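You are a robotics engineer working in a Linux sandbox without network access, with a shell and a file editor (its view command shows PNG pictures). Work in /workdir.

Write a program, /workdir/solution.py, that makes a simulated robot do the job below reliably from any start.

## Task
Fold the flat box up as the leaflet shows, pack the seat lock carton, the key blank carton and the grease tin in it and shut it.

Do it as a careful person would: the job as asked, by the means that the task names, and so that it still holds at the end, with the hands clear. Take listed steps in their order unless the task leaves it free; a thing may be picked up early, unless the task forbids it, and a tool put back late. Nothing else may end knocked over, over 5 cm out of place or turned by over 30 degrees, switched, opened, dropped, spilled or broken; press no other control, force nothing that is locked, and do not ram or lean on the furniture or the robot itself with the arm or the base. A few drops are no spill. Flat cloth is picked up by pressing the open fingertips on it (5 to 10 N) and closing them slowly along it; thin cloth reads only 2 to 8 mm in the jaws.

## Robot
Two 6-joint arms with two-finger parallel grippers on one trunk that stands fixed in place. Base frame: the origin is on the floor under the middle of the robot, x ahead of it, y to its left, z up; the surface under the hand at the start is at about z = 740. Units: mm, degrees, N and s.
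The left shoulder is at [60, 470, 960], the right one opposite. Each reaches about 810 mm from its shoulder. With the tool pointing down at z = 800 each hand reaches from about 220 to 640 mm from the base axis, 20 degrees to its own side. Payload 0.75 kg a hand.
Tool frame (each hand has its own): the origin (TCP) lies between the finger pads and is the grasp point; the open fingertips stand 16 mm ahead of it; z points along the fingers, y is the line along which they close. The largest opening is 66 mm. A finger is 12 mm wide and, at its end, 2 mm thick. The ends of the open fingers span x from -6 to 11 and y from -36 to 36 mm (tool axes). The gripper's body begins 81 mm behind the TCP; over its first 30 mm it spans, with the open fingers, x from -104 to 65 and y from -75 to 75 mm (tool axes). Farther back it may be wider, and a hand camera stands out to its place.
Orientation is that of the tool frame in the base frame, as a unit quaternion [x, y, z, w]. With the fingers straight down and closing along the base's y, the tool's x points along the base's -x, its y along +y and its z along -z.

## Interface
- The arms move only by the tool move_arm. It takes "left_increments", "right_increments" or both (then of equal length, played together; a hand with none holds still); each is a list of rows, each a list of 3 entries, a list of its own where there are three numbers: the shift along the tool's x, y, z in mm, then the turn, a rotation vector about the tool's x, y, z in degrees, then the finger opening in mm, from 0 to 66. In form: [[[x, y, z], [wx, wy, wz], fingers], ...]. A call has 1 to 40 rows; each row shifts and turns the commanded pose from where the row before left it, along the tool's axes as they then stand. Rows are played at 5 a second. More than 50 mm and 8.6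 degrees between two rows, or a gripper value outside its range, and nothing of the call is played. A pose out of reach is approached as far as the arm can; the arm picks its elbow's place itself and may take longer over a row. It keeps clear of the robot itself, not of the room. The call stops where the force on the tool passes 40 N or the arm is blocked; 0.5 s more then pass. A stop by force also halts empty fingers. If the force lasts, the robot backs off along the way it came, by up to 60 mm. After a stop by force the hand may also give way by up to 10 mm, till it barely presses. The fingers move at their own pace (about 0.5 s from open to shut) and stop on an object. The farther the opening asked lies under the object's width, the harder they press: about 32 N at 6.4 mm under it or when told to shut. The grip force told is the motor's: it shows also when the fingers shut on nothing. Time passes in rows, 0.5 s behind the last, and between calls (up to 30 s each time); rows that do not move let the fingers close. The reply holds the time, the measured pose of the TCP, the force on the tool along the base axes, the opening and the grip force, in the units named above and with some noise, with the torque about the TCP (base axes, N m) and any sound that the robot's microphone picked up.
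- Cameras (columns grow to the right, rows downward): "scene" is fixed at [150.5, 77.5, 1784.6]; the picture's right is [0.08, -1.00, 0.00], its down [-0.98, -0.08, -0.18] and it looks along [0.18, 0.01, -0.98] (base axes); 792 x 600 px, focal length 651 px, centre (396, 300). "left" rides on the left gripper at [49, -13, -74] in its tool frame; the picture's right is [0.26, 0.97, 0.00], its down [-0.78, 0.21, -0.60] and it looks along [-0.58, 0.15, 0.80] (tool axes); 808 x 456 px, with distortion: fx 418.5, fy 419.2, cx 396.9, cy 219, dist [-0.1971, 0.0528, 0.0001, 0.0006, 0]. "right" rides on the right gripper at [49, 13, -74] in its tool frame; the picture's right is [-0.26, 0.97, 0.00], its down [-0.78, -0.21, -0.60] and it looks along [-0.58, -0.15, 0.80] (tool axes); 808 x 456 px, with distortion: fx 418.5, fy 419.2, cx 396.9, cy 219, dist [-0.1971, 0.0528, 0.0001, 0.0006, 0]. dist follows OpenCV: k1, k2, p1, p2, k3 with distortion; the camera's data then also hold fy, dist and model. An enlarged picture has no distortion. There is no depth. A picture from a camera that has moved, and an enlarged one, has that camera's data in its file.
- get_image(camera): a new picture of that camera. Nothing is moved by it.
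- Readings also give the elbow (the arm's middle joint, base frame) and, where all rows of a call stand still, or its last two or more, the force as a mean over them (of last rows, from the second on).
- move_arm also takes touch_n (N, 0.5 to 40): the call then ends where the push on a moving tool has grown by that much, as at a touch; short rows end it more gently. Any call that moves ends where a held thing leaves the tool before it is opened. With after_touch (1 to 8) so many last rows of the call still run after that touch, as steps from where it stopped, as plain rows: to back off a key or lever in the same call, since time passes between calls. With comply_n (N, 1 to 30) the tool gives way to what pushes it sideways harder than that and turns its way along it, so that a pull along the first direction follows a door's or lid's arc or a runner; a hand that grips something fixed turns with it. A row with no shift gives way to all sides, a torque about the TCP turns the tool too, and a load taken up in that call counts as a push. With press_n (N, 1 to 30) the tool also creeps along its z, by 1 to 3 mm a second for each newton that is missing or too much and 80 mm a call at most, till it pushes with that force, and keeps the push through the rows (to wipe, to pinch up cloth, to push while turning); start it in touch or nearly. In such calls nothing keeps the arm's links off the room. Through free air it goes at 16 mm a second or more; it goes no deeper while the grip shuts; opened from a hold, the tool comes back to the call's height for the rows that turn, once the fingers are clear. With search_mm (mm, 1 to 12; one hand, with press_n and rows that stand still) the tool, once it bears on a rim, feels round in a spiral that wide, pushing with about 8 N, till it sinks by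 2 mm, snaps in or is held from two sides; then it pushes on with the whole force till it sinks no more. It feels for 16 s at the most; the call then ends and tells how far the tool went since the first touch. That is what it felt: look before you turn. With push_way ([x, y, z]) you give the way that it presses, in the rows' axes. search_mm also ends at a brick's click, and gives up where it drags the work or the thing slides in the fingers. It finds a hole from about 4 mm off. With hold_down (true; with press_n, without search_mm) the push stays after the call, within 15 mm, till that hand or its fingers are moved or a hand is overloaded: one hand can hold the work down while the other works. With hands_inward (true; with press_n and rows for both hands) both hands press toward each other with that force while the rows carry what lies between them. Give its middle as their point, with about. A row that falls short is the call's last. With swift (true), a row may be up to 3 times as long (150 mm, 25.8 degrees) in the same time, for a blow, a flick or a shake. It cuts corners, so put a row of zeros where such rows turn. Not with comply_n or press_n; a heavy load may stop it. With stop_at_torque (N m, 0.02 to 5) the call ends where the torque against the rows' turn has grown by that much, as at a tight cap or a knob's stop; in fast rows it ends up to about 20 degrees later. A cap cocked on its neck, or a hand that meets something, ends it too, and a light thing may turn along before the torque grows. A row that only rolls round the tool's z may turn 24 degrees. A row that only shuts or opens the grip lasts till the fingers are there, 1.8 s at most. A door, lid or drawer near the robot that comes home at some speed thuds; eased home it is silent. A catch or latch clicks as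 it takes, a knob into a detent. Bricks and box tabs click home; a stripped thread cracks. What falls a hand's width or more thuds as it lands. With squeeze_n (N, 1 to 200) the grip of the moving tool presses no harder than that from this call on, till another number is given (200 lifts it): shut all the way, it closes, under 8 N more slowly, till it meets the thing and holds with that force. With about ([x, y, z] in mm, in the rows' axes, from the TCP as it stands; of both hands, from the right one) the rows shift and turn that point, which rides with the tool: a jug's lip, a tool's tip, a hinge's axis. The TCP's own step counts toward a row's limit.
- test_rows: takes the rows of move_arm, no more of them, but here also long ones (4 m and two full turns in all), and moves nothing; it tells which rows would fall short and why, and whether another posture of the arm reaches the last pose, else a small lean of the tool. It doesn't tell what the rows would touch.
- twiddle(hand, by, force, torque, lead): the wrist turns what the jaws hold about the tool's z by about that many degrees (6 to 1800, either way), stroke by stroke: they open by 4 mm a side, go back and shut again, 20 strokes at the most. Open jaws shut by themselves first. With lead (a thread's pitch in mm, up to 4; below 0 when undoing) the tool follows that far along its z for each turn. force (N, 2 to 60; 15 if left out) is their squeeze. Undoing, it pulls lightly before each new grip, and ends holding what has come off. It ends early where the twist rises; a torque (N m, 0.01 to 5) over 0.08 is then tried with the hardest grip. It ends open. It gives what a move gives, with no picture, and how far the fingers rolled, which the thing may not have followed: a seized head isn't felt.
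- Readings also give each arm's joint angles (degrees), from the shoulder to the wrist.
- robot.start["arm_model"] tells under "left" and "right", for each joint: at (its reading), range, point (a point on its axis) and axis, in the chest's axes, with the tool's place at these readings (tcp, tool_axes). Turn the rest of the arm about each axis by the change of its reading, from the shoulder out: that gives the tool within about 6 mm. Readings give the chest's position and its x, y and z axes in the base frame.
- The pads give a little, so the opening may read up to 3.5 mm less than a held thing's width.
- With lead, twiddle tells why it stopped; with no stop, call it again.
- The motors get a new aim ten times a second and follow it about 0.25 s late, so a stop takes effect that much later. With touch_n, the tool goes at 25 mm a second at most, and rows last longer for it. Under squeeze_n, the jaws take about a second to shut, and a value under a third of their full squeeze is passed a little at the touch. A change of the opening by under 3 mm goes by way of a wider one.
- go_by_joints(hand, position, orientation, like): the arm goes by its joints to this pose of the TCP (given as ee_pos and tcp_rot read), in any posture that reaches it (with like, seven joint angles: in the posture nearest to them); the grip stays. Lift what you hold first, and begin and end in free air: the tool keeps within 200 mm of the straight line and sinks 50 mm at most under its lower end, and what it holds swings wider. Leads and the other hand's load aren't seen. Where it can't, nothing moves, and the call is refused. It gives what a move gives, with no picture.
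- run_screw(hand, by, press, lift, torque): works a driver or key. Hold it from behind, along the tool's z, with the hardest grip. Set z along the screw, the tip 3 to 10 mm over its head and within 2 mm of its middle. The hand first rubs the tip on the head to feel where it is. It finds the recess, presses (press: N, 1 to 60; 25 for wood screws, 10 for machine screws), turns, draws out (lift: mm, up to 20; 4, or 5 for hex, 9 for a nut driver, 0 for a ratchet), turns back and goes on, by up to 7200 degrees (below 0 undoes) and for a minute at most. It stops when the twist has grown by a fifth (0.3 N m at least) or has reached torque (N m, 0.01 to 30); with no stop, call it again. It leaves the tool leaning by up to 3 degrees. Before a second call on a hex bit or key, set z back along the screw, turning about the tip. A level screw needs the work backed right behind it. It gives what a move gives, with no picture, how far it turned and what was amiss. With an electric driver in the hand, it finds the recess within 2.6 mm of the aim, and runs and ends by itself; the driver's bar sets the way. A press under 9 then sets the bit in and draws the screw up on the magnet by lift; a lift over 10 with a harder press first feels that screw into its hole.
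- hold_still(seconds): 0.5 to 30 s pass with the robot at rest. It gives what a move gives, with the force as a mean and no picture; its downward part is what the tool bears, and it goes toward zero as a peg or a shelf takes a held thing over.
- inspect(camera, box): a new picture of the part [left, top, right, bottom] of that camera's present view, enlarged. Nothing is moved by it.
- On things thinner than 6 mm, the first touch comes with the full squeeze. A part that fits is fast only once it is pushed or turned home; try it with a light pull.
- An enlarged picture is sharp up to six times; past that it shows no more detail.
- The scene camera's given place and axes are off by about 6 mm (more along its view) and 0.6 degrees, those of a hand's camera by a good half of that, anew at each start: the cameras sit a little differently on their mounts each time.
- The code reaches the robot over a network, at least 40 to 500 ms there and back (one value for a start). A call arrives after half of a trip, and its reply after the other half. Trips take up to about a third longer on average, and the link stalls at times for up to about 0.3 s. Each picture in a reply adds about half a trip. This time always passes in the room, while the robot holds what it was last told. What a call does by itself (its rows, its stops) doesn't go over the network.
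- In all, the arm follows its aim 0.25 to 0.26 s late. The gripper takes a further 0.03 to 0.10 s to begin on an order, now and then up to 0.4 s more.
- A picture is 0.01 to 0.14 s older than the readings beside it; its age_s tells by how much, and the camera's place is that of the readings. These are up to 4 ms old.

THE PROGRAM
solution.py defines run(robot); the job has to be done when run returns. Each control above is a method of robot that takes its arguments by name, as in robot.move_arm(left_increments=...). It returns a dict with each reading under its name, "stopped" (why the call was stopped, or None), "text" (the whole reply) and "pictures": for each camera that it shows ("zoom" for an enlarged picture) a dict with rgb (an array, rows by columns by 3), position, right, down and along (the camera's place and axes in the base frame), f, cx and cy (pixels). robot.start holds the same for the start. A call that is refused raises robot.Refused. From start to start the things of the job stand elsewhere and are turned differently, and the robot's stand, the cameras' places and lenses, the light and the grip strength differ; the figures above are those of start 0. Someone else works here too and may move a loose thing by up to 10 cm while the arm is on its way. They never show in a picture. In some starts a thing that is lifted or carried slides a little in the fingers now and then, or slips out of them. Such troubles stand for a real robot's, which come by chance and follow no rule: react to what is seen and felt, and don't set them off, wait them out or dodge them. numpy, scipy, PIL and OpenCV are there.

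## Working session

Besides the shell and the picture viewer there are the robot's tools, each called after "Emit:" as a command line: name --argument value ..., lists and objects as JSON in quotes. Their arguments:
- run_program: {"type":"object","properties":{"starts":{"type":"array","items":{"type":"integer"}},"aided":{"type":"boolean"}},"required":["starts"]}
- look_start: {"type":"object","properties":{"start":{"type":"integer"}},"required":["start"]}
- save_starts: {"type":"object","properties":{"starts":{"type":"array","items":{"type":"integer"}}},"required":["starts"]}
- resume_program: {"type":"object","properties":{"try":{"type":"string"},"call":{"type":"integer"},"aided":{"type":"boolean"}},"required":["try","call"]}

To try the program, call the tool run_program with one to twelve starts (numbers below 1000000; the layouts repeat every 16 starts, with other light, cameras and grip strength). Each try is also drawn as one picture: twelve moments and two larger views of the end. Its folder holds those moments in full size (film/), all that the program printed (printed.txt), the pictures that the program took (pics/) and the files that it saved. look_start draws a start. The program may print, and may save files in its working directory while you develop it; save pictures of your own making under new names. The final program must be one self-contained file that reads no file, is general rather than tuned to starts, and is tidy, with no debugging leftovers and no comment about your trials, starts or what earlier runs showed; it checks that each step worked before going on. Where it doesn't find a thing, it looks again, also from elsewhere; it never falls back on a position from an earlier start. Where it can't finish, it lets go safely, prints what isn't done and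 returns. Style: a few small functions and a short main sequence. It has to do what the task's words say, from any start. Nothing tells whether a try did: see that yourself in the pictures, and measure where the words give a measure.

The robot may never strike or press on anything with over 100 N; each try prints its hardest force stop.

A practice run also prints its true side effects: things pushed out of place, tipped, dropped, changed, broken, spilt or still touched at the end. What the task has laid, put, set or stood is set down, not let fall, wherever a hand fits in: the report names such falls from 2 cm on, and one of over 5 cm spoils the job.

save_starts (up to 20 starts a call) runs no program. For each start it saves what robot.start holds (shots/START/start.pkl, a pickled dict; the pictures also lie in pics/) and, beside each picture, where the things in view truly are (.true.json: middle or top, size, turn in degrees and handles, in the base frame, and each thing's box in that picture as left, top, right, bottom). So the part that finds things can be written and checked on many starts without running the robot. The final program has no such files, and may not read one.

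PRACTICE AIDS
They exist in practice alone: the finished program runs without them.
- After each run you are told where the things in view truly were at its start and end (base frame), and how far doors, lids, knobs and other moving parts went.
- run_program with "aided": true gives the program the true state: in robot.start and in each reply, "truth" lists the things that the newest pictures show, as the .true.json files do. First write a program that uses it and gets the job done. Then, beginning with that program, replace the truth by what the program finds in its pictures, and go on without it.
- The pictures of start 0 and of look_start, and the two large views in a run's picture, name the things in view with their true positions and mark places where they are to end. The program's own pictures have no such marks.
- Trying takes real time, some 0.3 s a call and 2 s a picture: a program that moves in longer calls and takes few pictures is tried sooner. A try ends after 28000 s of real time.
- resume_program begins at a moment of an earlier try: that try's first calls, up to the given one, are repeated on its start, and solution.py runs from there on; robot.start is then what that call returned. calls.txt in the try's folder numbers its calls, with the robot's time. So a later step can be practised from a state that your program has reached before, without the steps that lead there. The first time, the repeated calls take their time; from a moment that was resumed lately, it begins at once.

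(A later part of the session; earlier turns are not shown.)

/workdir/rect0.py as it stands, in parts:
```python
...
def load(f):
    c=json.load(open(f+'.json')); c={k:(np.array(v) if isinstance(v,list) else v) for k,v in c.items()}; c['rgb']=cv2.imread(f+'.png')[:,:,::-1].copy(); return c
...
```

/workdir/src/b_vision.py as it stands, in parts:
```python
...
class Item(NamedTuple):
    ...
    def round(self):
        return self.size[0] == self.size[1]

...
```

```bash
cd /workdir; sed -n 268,295p src/d_skills.py; cat ed.py; cat dv.py; cat t9.py; cat t14.py; ls runs | tail -12
```

```text
    job.work(LID, [behind(back - 4, lid, radius, 8, 65, 0) for radius in (150, 115)]
             + [behind(*row) for row in rows if row[0] + row[1] > back + lid] + [behind(89, 55, 90, 1.4, 50, 1)])


def tuck_flap(job):
    """Folds the flap in with one finger and presses the lid home with the other, the back wall propped."""
    def straddle(slope, flap, radius, lean, back=85, gap=CARD / 2, share=1, down=0):
        point, inward = on_panel(LID, (back, slope - back, flap), radius, gap)
        cos, sin = cos_sin(flap)
        folding = share * 120 * np.clip((flap - 42) / 48, 0, 1) / radius  # from the creases' moments, 120 N mm
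        lowering = share * (120 - folding * (radius + 128 * cos)) / (128 * sin)
        force = folding * inward + lowering * raised(Y, slope + flap) - down * Z
        return tip(point, across(lean), 31, -1, force, inset=1)

    def on_lid(slope, lean, down, forward=0, width=48, gap=CARD / 2):
        return tip(on_panel(LID, (86, slope - 86), 104, gap)[0], across(lean), width, 1, (0, forward, -down))

    def prop(y, z, force=ZERO):
        return tip((0, y, z), along(LID, 45), 50, force=force, toward=-Y)

    def together(ways):
        job.play({job.arm(FRONT): [job.box.world(way) for way in ways],
                  job.arm(LID): [job.box.world(prop(72, 36, -way.force * [.7, .7, 0])) for way in ways]})

    job.holder = None
    job.shift(FRONT, 25 * Z - 45 * Y)
    job.move(FRONT, straddle(144, 41, 28, 40, 89, 24).moved(-35 * Y))
    job.move(FRONT, straddle(144, 41, 28, 40, 89, 13))
def sub(p,*pairs):
    p='/workdir/src/'+[f for f in sorted(__import__('os').listdir('/workdir/src')) if f[0]==p][0]; s=open(p).read()
    for a,b in pairs:
        assert s.count(a)==1,(p,s.count(a),a); s=s.replace(a,b)
    open(p,'w').write(s)
def func(p,name,text):
    """replace a top-level function or class"""
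    import re
    p='/workdir/src/'+[f for f in sorted(__import__('os').listdir('/workdir/src')) if f[0]==p][0]; s=open(p).read()
    m=re.search(rf'^(def|class) {name}\b.*?(?=\n\n\n\S|\n*\Z)',s,re.S|re.M); assert m,name
    open(p,'w').write(s[:m.start()]+text.strip('\n')+s[m.end():])
# offline helpers: load the program and a run's logged pictures
import glob,pickle,json,os,sys,time
for f in sorted(glob.glob('/workdir/src/[a-y]_*.py')): exec(compile(open(f).read(),f,'exec'))
RESUME=None;OPTIONS={};CHECK=False;OFFLINE=True
exec(open('/workdir/col.py').read().split('def panel_frames')[0])
_s=open('/workdir/src/z_dev.py').read(); exec(_s.split('class Proxy')[0]); exec('def state'+_s.split('def state')[1].split('_init=')[0])
class Run:
    def __init__(s,name):
        s.d=glob.glob(f'/workdir/runs/{name}*')[0]; D=pickle.load(open(s.d+'/dev.pkl','rb')); s.log=D['log']; s.snaps=D['snaps']; s.D=D
        fs=sorted((f for f in glob.glob(s.d+'/pics/*.png') if not os.path.basename(f).startswith('000')),key=lambda f:int(os.path.basename(f).split('_')[0]))
        s.calls=sorted(k for k in s.log if isinstance(k,int)); s.file=dict(zip(s.calls[::-1],fs[::-1])); s.looks=sorted(k[1] for k in s.log if not isinstance(k,int) and k[0]=='look')
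    def job(s,st):
        j=Job.__new__(Job); j.arms=[Arm.__new__(Arm) for _ in 'lr']; j.stand=Stand(); restore(j,st); return j
    def job_at(s,call):
        ks=[k for k in s.snaps if k[0]<=call]; return s.job(pickle.loads(s.snaps[max(ks) if ks else min(s.snaps)]))
    def picture(s,call):
        (cam,p),=s.log[call]['pictures'].items(); assert cam in s.file[call],(cam,s.file[call]); return cam,dict(p,rgb=cv2.imread(s.file[call])[...,::-1].copy())
    def shot(s,call,job):
        cam,p=s.picture(call); return Shot({a.name:a for a in job.arms}.get(cam,job.stand),p,s.log[call]['reading'])
def draw(view,box=None,items=(),color=(0,255,0)):
    im=view.rgb[...,::-1].copy()
    if box is not None:
        for c in box.slabs(): cv2.polylines(im,[np.int32(16*view.camera.project(c[1::2]))],True,color,1,cv2.LINE_AA,4)
    for it in items:
        if it: cv2.polylines(im,[cv2.convexHull(np.int32(16*view.camera.project(it.corners())))],True,(255,0,255),1,cv2.LINE_AA,4)
    return im
def sheet(ims,cols,scale=1,out='/workdir/pics/m.png'):
    ims=[cv2.resize(i,None,fx=scale,fy=scale,interpolation=cv2.INTER_AREA) for i in ims]; h=max(i.shape[0] for i in ims); w=max(i.shape[1] for i in ims)
    S=np.zeros((h*((len(ims)+cols-1)//cols),w*cols,3),np.uint8)
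    for k,i in enumerate(ims): S[k//cols*h:k//cols*h+i.shape[0],k%cols*w:k%cols*w+i.shape[1]]=i if i.ndim==3 else i[...,None]
    cv2.imwrite(out,S)
exec(open('dv.py').read())
R=Run(sys.argv[1]); ims=[]
for c in map(int,sys.argv[2].split(',')):
    c=min(R.calls,key=lambda x:abs(x-c)); im=cv2.imread(R.file[c]); 
    if len(sys.argv)>5:
        l,t,r,b=map(float,sys.argv[5].split(',')); h,w=im.shape[:2]; im=im[int(t*h):int(b*h),int(l*w):int(r*w)].copy()
    cv2.putText(im,str(c),(5,25),0,.8,(0,0,255),2); ims.append(im)
print(im.shape); sheet(ims,int(sys.argv[3]),float(sys.argv[4]))
exec(open('dv.py').read())
np.set_printoptions(precision=1,suppress=True,linewidth=250)
def check(tag,v,truth,g):
    T={t['name']:t for t in truth}; o=''
    for it in ITEMS:
        f=find_item(v,it); t=T.get(it.name)
        if t and f:
            e=f.place-t['centre']+[0,0,it.size[2]/2]-g; da=0 if it.round else (f.yaw-t['yaw']+90)%180-90
            E.append((tag[1],*e,da)); 
            if np.hypot(*e[:2])>(3.5 if tag[1]!='scene' else 6) or abs(da)>5: o+=f' {it.colour}{e} {da:.0f}'
        elif t: o+=f' {it.colour}-'; N.append(tag)
        elif f: o+=f' {it.colour} ghost{f.place}'
    return o
for name in sys.argv[1:]:
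    R=Run(name); E=[];N=[]; j=R.job_at(60); T=true_box(R.log[max(c for c in R.calls if c<=52 and 'zoom' in R.log[c]['pictures'])]['truth'],1); g=j.box.origin-[T['x'],T['y'],740]
    for c in R.calls:
        cam=list(R.log[c]['pictures'])[0]
        if c<52 or cam=='zoom': continue
        v=R.shot(c,j)
        if cam!='scene' and v.camera.place[2]>985: continue
        o=check((c,cam),v,R.log[c]['truth'],g)
        if o: print(name,c,cam,o)
    print(name,len(E),'missed',len(N),np.std([e[1:] for e in E],0))
050_start0
051_start0
052_start0
053_start0
054_start0
055_start0
056_start0
057_start0
058_start0
058_start3
058_start4
058_start5
```

```bash
cd /workdir; cat dry.py; echo ------; cat dry2.py; echo -----; cat dry3.py; echo ----; cat col.py; echo; cat t10.py t12.py
```

```text
# dry run of the folds: joint margins and clearances over the tolerated box places
from dv import *
st=pickle.load(open('shots/0/start.pkl','rb'))
class Fake:
    start=st; Refused=KeyError
    def reply(s,**k):
        r=dict(st,stopped=None,text='')
        for a in s.job.arms:
            p,R=a.chain(a.joints)[:2]; r.update({a.name+'_ee_pos':p,a.name+'_tcp_rot':Rotation.from_matrix(R).as_quat(),a.name+'_grip_force':5,a.name+'_width':10})
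        return r
    move_arm=go_by_joints=reply
S={}
def look(job,expected=None):
    job.send({arm:Way(np.array([300,300*arm.side,TABLE+190]),along(arm.side,8),66) for arm in job.arms if arm is not job.holder}); job.box=job.box.changed(expected or {})
Job.look=look; play=Rig.play; margin=Arm.margin
def low(k,v,tag):
    if v<S.get((ACT,k),(999,))[0]: S[ACT,k]=v,tag
def p2(job,paths,carrying=False):
    for a,w in paths.items():
        J=np.array([a.solve(x) for x in w]); m=np.minimum(J-a.LOW,a.HIGH-J).min(0); low('joint',m.min(),f'{a.name[0]}J{m.argmin()+1}'); low('jump',60-abs(np.diff(np.r_[[a.joints],J],axis=0)).max(),a.name[0])
        for x in w:
            W=world(*x[:3]); k=min((k for k in W if k[0]!='f'),key=lambda k:W[k][:,2].min()); low('table',W[k][:,2].min()-TABLE,k)
            P=np.vstack(list(W.values())); low('body',np.maximum(P[:,0]-190,P[:,2]-850).min(),a.name[0])
    for i in range(max(map(len,paths.values()))):
        w=[paths[a][min(i,len(paths[a])-1)] if a in paths else a.way for a in job.arms]
        if np.linalg.norm(w[0].place-w[1].place)<260 and FULL: g=handsep(w[0][:3],w[1][:3]); low('hands',g[0],g[1]+'/'+g[2])
    play(job,paths,carrying)
Rig.play=p2; Arm.margin=lambda s,w:1
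for dx,dy,da in [(0,0,0)]+list(product((-1,1),repeat=3)):
    FULL=not dx; r=Fake(); job=r.job=Job(r); job.box=Box(1,{})
    for step in TRAY_FOLDS+[None]+LID_FOLDS+[SHUTTING]:
        if not step: lock(job); continue
        ACT=step.action.__name__+' '+step.panel; job.box=job.box.changed(dict(x=WORK_X+dx*SLACK[0],y=step.y+dy*SLACK[1],yaw=da*SLACK[2]))
        if len(sys.argv)<2 or step.action.__name__ in sys.argv: job.look(); step.action(job,step.panel); job.release()
        job.look(step.expected) if len(sys.argv)<2 else setattr(job,'box',job.box.changed(step.expected))
for act in dict.fromkeys(a for a,_ in S): print(f'{act:26}',*(f'{k} {v[0]:.0f} {v[1]};' for (a,k),v in S.items() if a==act))
------
exec(open('dry.py').read().split('for dx,dy,da in')[0]); FULL=False
def p3(job,paths,carrying=False):
    for a,w in paths.items():
        J=np.array([a.solve(x) for x in w]); m=np.minimum(J-a.LOW,a.HIGH-J); i=m.min(1).argmin(); low('joint',m.min(),f'{a.name[0]}{m[i].argmin()+1}')
        a.way=w[-1]
Rig.play=p3; Rig.glide=p3; Rig.resume=lambda s,a:None
r=Fake(); job=r.job=Job(r); job.box=Box(1,{}); job.reading=r.reply()
for step in TRAY_FOLDS+[None]+LID_FOLDS+[SHUTTING]:
    if not step: lock(job); continue
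    ACT=0; o=f'{step.action.__name__+" "+step.panel:26}'; box=job.box
    for dx in (-12,12):
        for dy in (-45,-30,-15,0,15,30,45):
            S.clear()
            for da in (-5,5):
                job.box=box.changed(dict(x=WORK_X+dx,y=step.y+dy,yaw=da)); job.look(); step.action(job,step.panel); job.release()
            v=S[0,'joint']; o+=f' {v[0]:3.0f}{v[1]}'
        o+=' |'
    print(o); job.box=box.changed(step.expected)
-----
exec(open('dry.py').read().split('for dx,dy,da in')[0]); FULL=False
LOW={}
def p3(job,paths,carrying=False):
    for a,w in paths.items():
        for x in w:
            for k,P in world(*x[:3]).items():
                Q=np.vstack([P]+[P[i]+(P-P[i])*t for i in range(len(P)) for t in (.2,.4,.5,.6,.8)]); Q=(Q-job.box.origin)@job.box.axes; Q=Q[Q[:,2]<30]
                if len(Q): LOW.setdefault(ACT,[]).append(Q)
        a.way=w[-1]
Rig.play=p3; Rig.glide=p3; Rig.resume=lambda s,a:None
r=Fake(); job=r.job=Job(r); job.box=Box(1,{}); job.reading=r.reply()
for step in TRAY_FOLDS+[None]+LID_FOLDS+[SHUTTING]:
    if not step: lock(job); continue
    ACT=step.action.__name__+" "+step.panel+str(len(job.locked))
    job.box=job.box.changed(dict(x=WORK_X,y=step.y,yaw=0)); job.look(); step.action(job,step.panel); job.release(); job.box=job.box.changed(step.expected)
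    Q=np.vstack(LOW.get(ACT,[np.zeros((1,3))])); print(f'{ACT:28}',Q.min(0)[:2].round(),Q.max(0)[:2].round())
----
# dev: clearance between convex parts
# convex parts of the hand in tool axes (dev only)
def _box(x,y,z): return np.array([(a,b,c) for a in x for b in y for c in z],float)
def parts(w):
    P={'rail':_box((-22,22),(-75,75),(-108,-78)),'d405':np.vstack([_box((-104,-55),(-23,23),(-132,-84))]),'mount':_box((-60,0),(-15,15),(-135,-90)),
       'cam':_box((40,62),(-24,24),(-88,-66)),'wrist':_box((-30,30),(-32,32),(-225,-108))}
    for s in (1,-1):
        P[f'f{s}']=np.array([(x,s*(w/2+y),z) for xs,ys,z in (((-2,8),(0,1.5),16),((-29,20),(6.5,32),-52),((-29,20),(6.5,32),-78)) for x in xs for y in ys])
    return P

_k=np.arange(700)+.5; _z=1-2*_k/700; _a=np.pi*(1+5**.5)*_k
DIRS=np.stack([np.sqrt(1-_z*_z)*np.cos(_a),np.sqrt(1-_z*_z)*np.sin(_a),_z],1)
def sep(A,B,extra=None):
    D=DIRS if extra is None else np.vstack([DIRS,extra,-extra]); s=(B@D.T).min(0)-(A@D.T).max(0); return s.max()
def world(p,R,w): return {k:v@R.T+p for k,v in parts(w).items()}
def handsep(a,b):
    A=world(*a[:3]);B=world(*b[:3]); ex=np.vstack([a[1].T,b[1].T]); return min((sep(x,y,ex),i,j) for i,x in A.items() for j,y in B.items())
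def panel_frames(ang):
    T={'base':(np.eye(3),np.zeros(3))}
    for k,(par,pt,ax,_) in PANELS.items():
        if par:
            R=rot(np.r_[ax,0]*ang.get(k,0)); p=np.r_[pt,1.4]; T[k]=T[par][0]@R,T[par][0]@(p-R@p)+T[par][1]
    return T
def panels(ang,C=np.zeros(3),B=np.eye(3)):
    return {k:(np.array([(x,y,z) for x,y in PANELS[k][3] for z in (0,2.8)])@R.T+t)@B.T+C for k,(R,t) in panel_frames(ang).items()}
def cardsep(a,ang,skip=(),C=np.zeros(3),B=np.eye(3)):
    A=world(*a[:3]); F=panel_frames(ang); return min((sep(x,y,np.vstack([a[1].T,(B@F[j][0]).T])),i,j) for i,x in A.items() for j,y in panels(ang,C,B).items() if j not in skip)

exec(open('dv.py').read())
np.set_printoptions(precision=1,suppress=True,linewidth=250)
def dump(name,a,b):
  R=Run(name); j=R.job_at(a)
  for c,kw,act,arms in R.D['track']:
    if a<=c<=b:
      o=''
      for k in (0,1):
        if ('left','right')[k]+'_increments' in kw:
            jn,h,bias,cmd,meas,f,F,uns=arms[k]; A=j.arms[k]
            p=A.true_pose(jn,A.error)[0]; o+=f" {'lr'[k]} p{np.round(p).astype(int)} e{A.true_pose(meas,A.error)[0]-p} f{np.round(f)} F{np.round(F)}"
      print(c,o)
for s in sys.argv[1:]:
    n,a,b=s.split(':'); dump(n,int(a),int(b)); print()
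exec(open('dv.py').read())
for name in sys.argv[1:]:
    R=Run(name); last={}
    for c in R.calls:
        for t in R.log[c].get('truth',[]):
            if t['name'].startswith('flat box '): continue
            p=np.array(t.get('centre') or t.get('top'))
            if t['name'] not in last or np.linalg.norm(p-last[t['name']][0])>(3 if 'box' not in t['name'] else 25): print(name,t['name'],last.get(t['name'],(0,0))[1],c,p,t.get('yaw'))
            last[t['name']]=p,c
```

View /workdir/pics/lay.png

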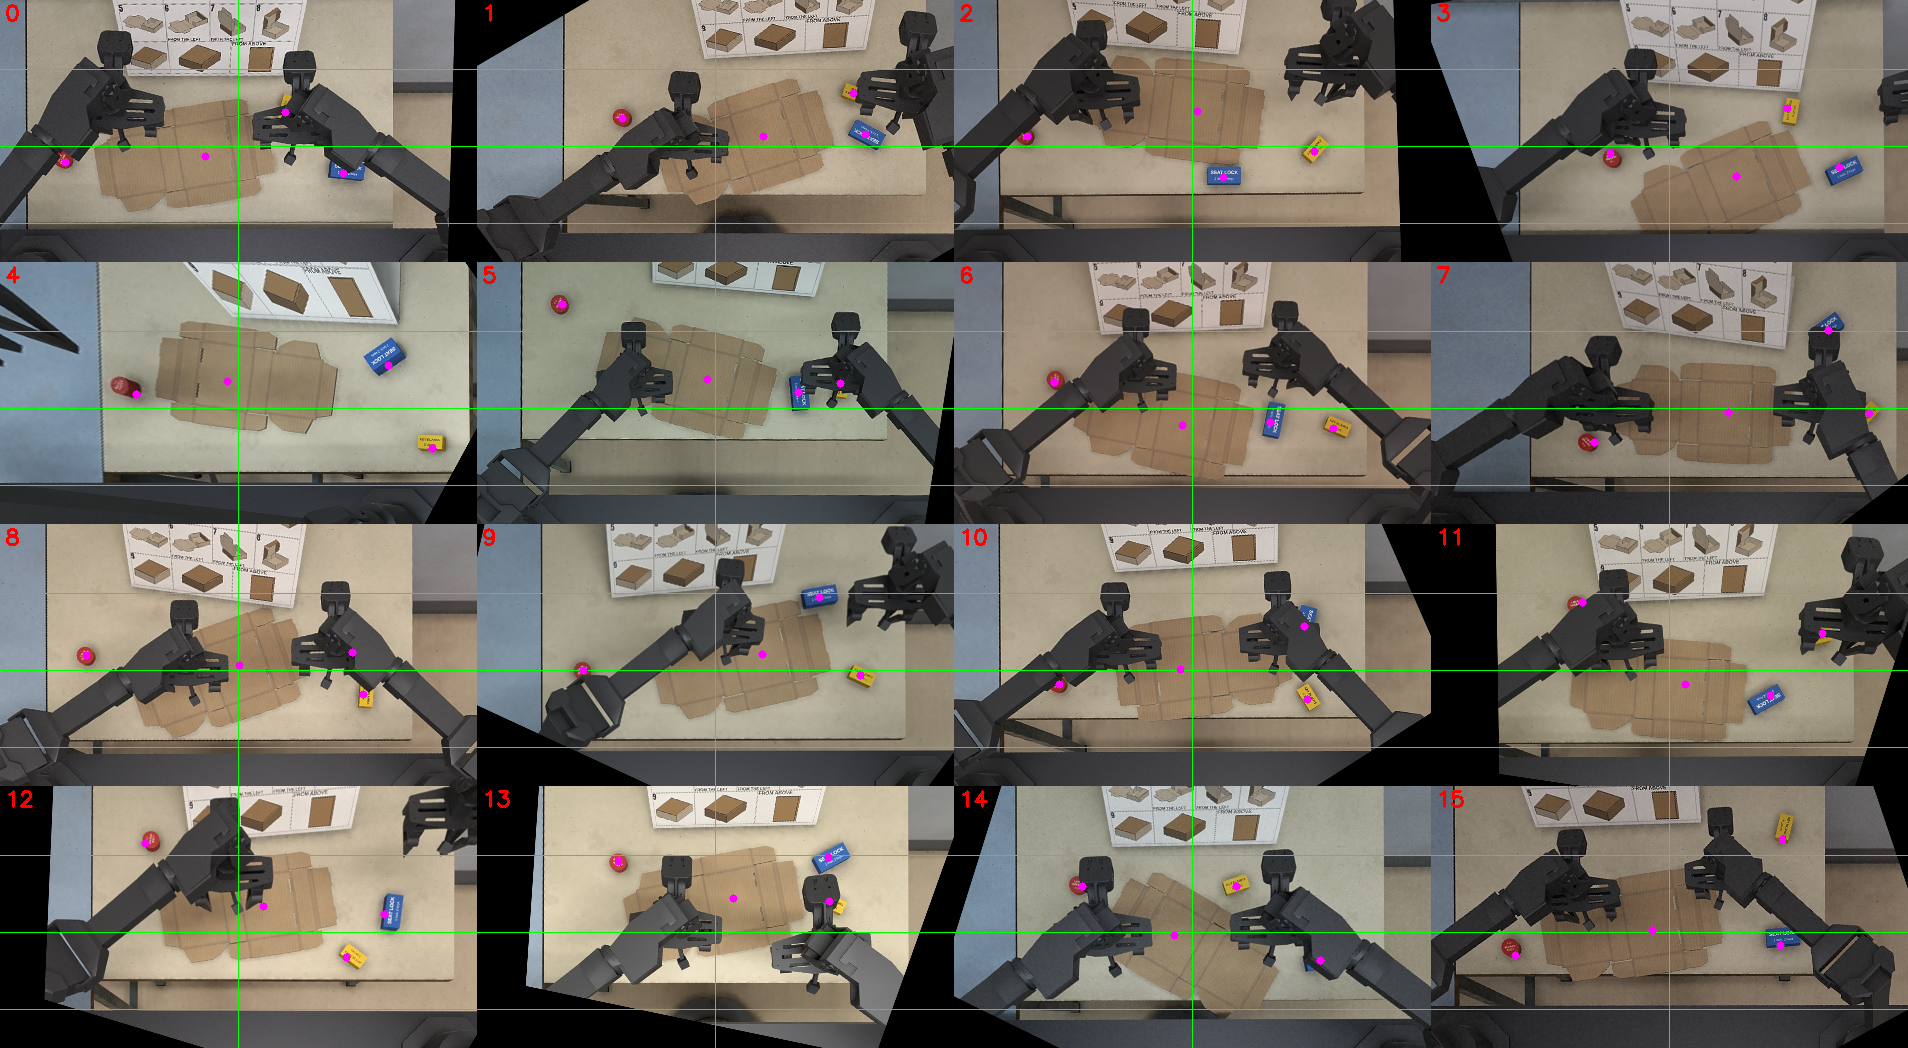

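```bash
cd /workdir; grep -h "heard" runs/058_start*/printed.txt | cut -c1-160 | head -30; python3 - <<'E'
import json,glob
for n in range(16):
    f=glob.glob(f'shots/{n}/pics/*scene*.true.json')[0]; T=json.load(open(f)); T=T if isinstance(T,list) else T.get('things',T)
    print(n,[(t['name'][:4],[round(v) for v in (t.get('centre') or t.get('top'))[:2]],round(t.get('yaw',0))) for t in T if not t['name'].startswith('flat box')])
E
```

```text
  NOTE 366 heard: click, click
  NOTE 282 heard: click, click
  NOTE 332 heard: click, click
0 [('seat', [328, -274], -96), ('key ', [487, -122], 166), ('grea', [358, 450], -23)]
1 [('seat', [430, -390], 62), ('key ', [536, -360], 70), ('grea', [473, 241], -93)]
2 [('seat', [318, -81], -90), ('key ', [385, -316], -42), ('grea', [425, 429], -164)]
3 [('seat', [345, -441], -65), ('key ', [498, -306], -10), ('grea', [380, 153], -76)]
4 [('seat', [511, -390], 124), ('key ', [296, -505], -92), ('grea', [436, 266], 140)]
5 [('seat', [442, -217], -175), ('key ', [463, -324], -7), ('grea', [669, 398], 157)]
6 [('seat', [364, -203], 169), ('key ', [348, -367], -113), ('grea', [467, 358], 173)]
7 [('seat', [603, -414], -55), ('key ', [385, -519], 137), ('grea', [312, 196], -135)]
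8 [('seat', [446, -297], -120), ('key ', [338, -325], 176), ('grea', [439, 394], -37)]
9 [('seat', [590, -270], -80), ('key ', [385, -378], -115), ('grea', [398, 342], -51)]
10 [('seat', [513, -290], 165), ('key ', [325, -299], -147), ('grea', [362, 345], -97)]
11 [('seat', [333, -263], 119), ('key ', [495, -399], 104), ('grea', [576, 225], -76)]
12 [('seat', [446, -380], -7), ('key ', [333, -281], 53), ('grea', [630, 241], 174)]
13 [('seat', [595, -293], -62), ('key ', [479, -297], -114), ('grea', [583, 252], 55)]
14 [('seat', [327, -332], -78), ('key ', [519, -115], -72), ('grea', [518, 287], -100)]
15 [('seat', [365, -289], -85), ('key ', [642, -293], 166), ('grea', [339, 400], 98)]
```

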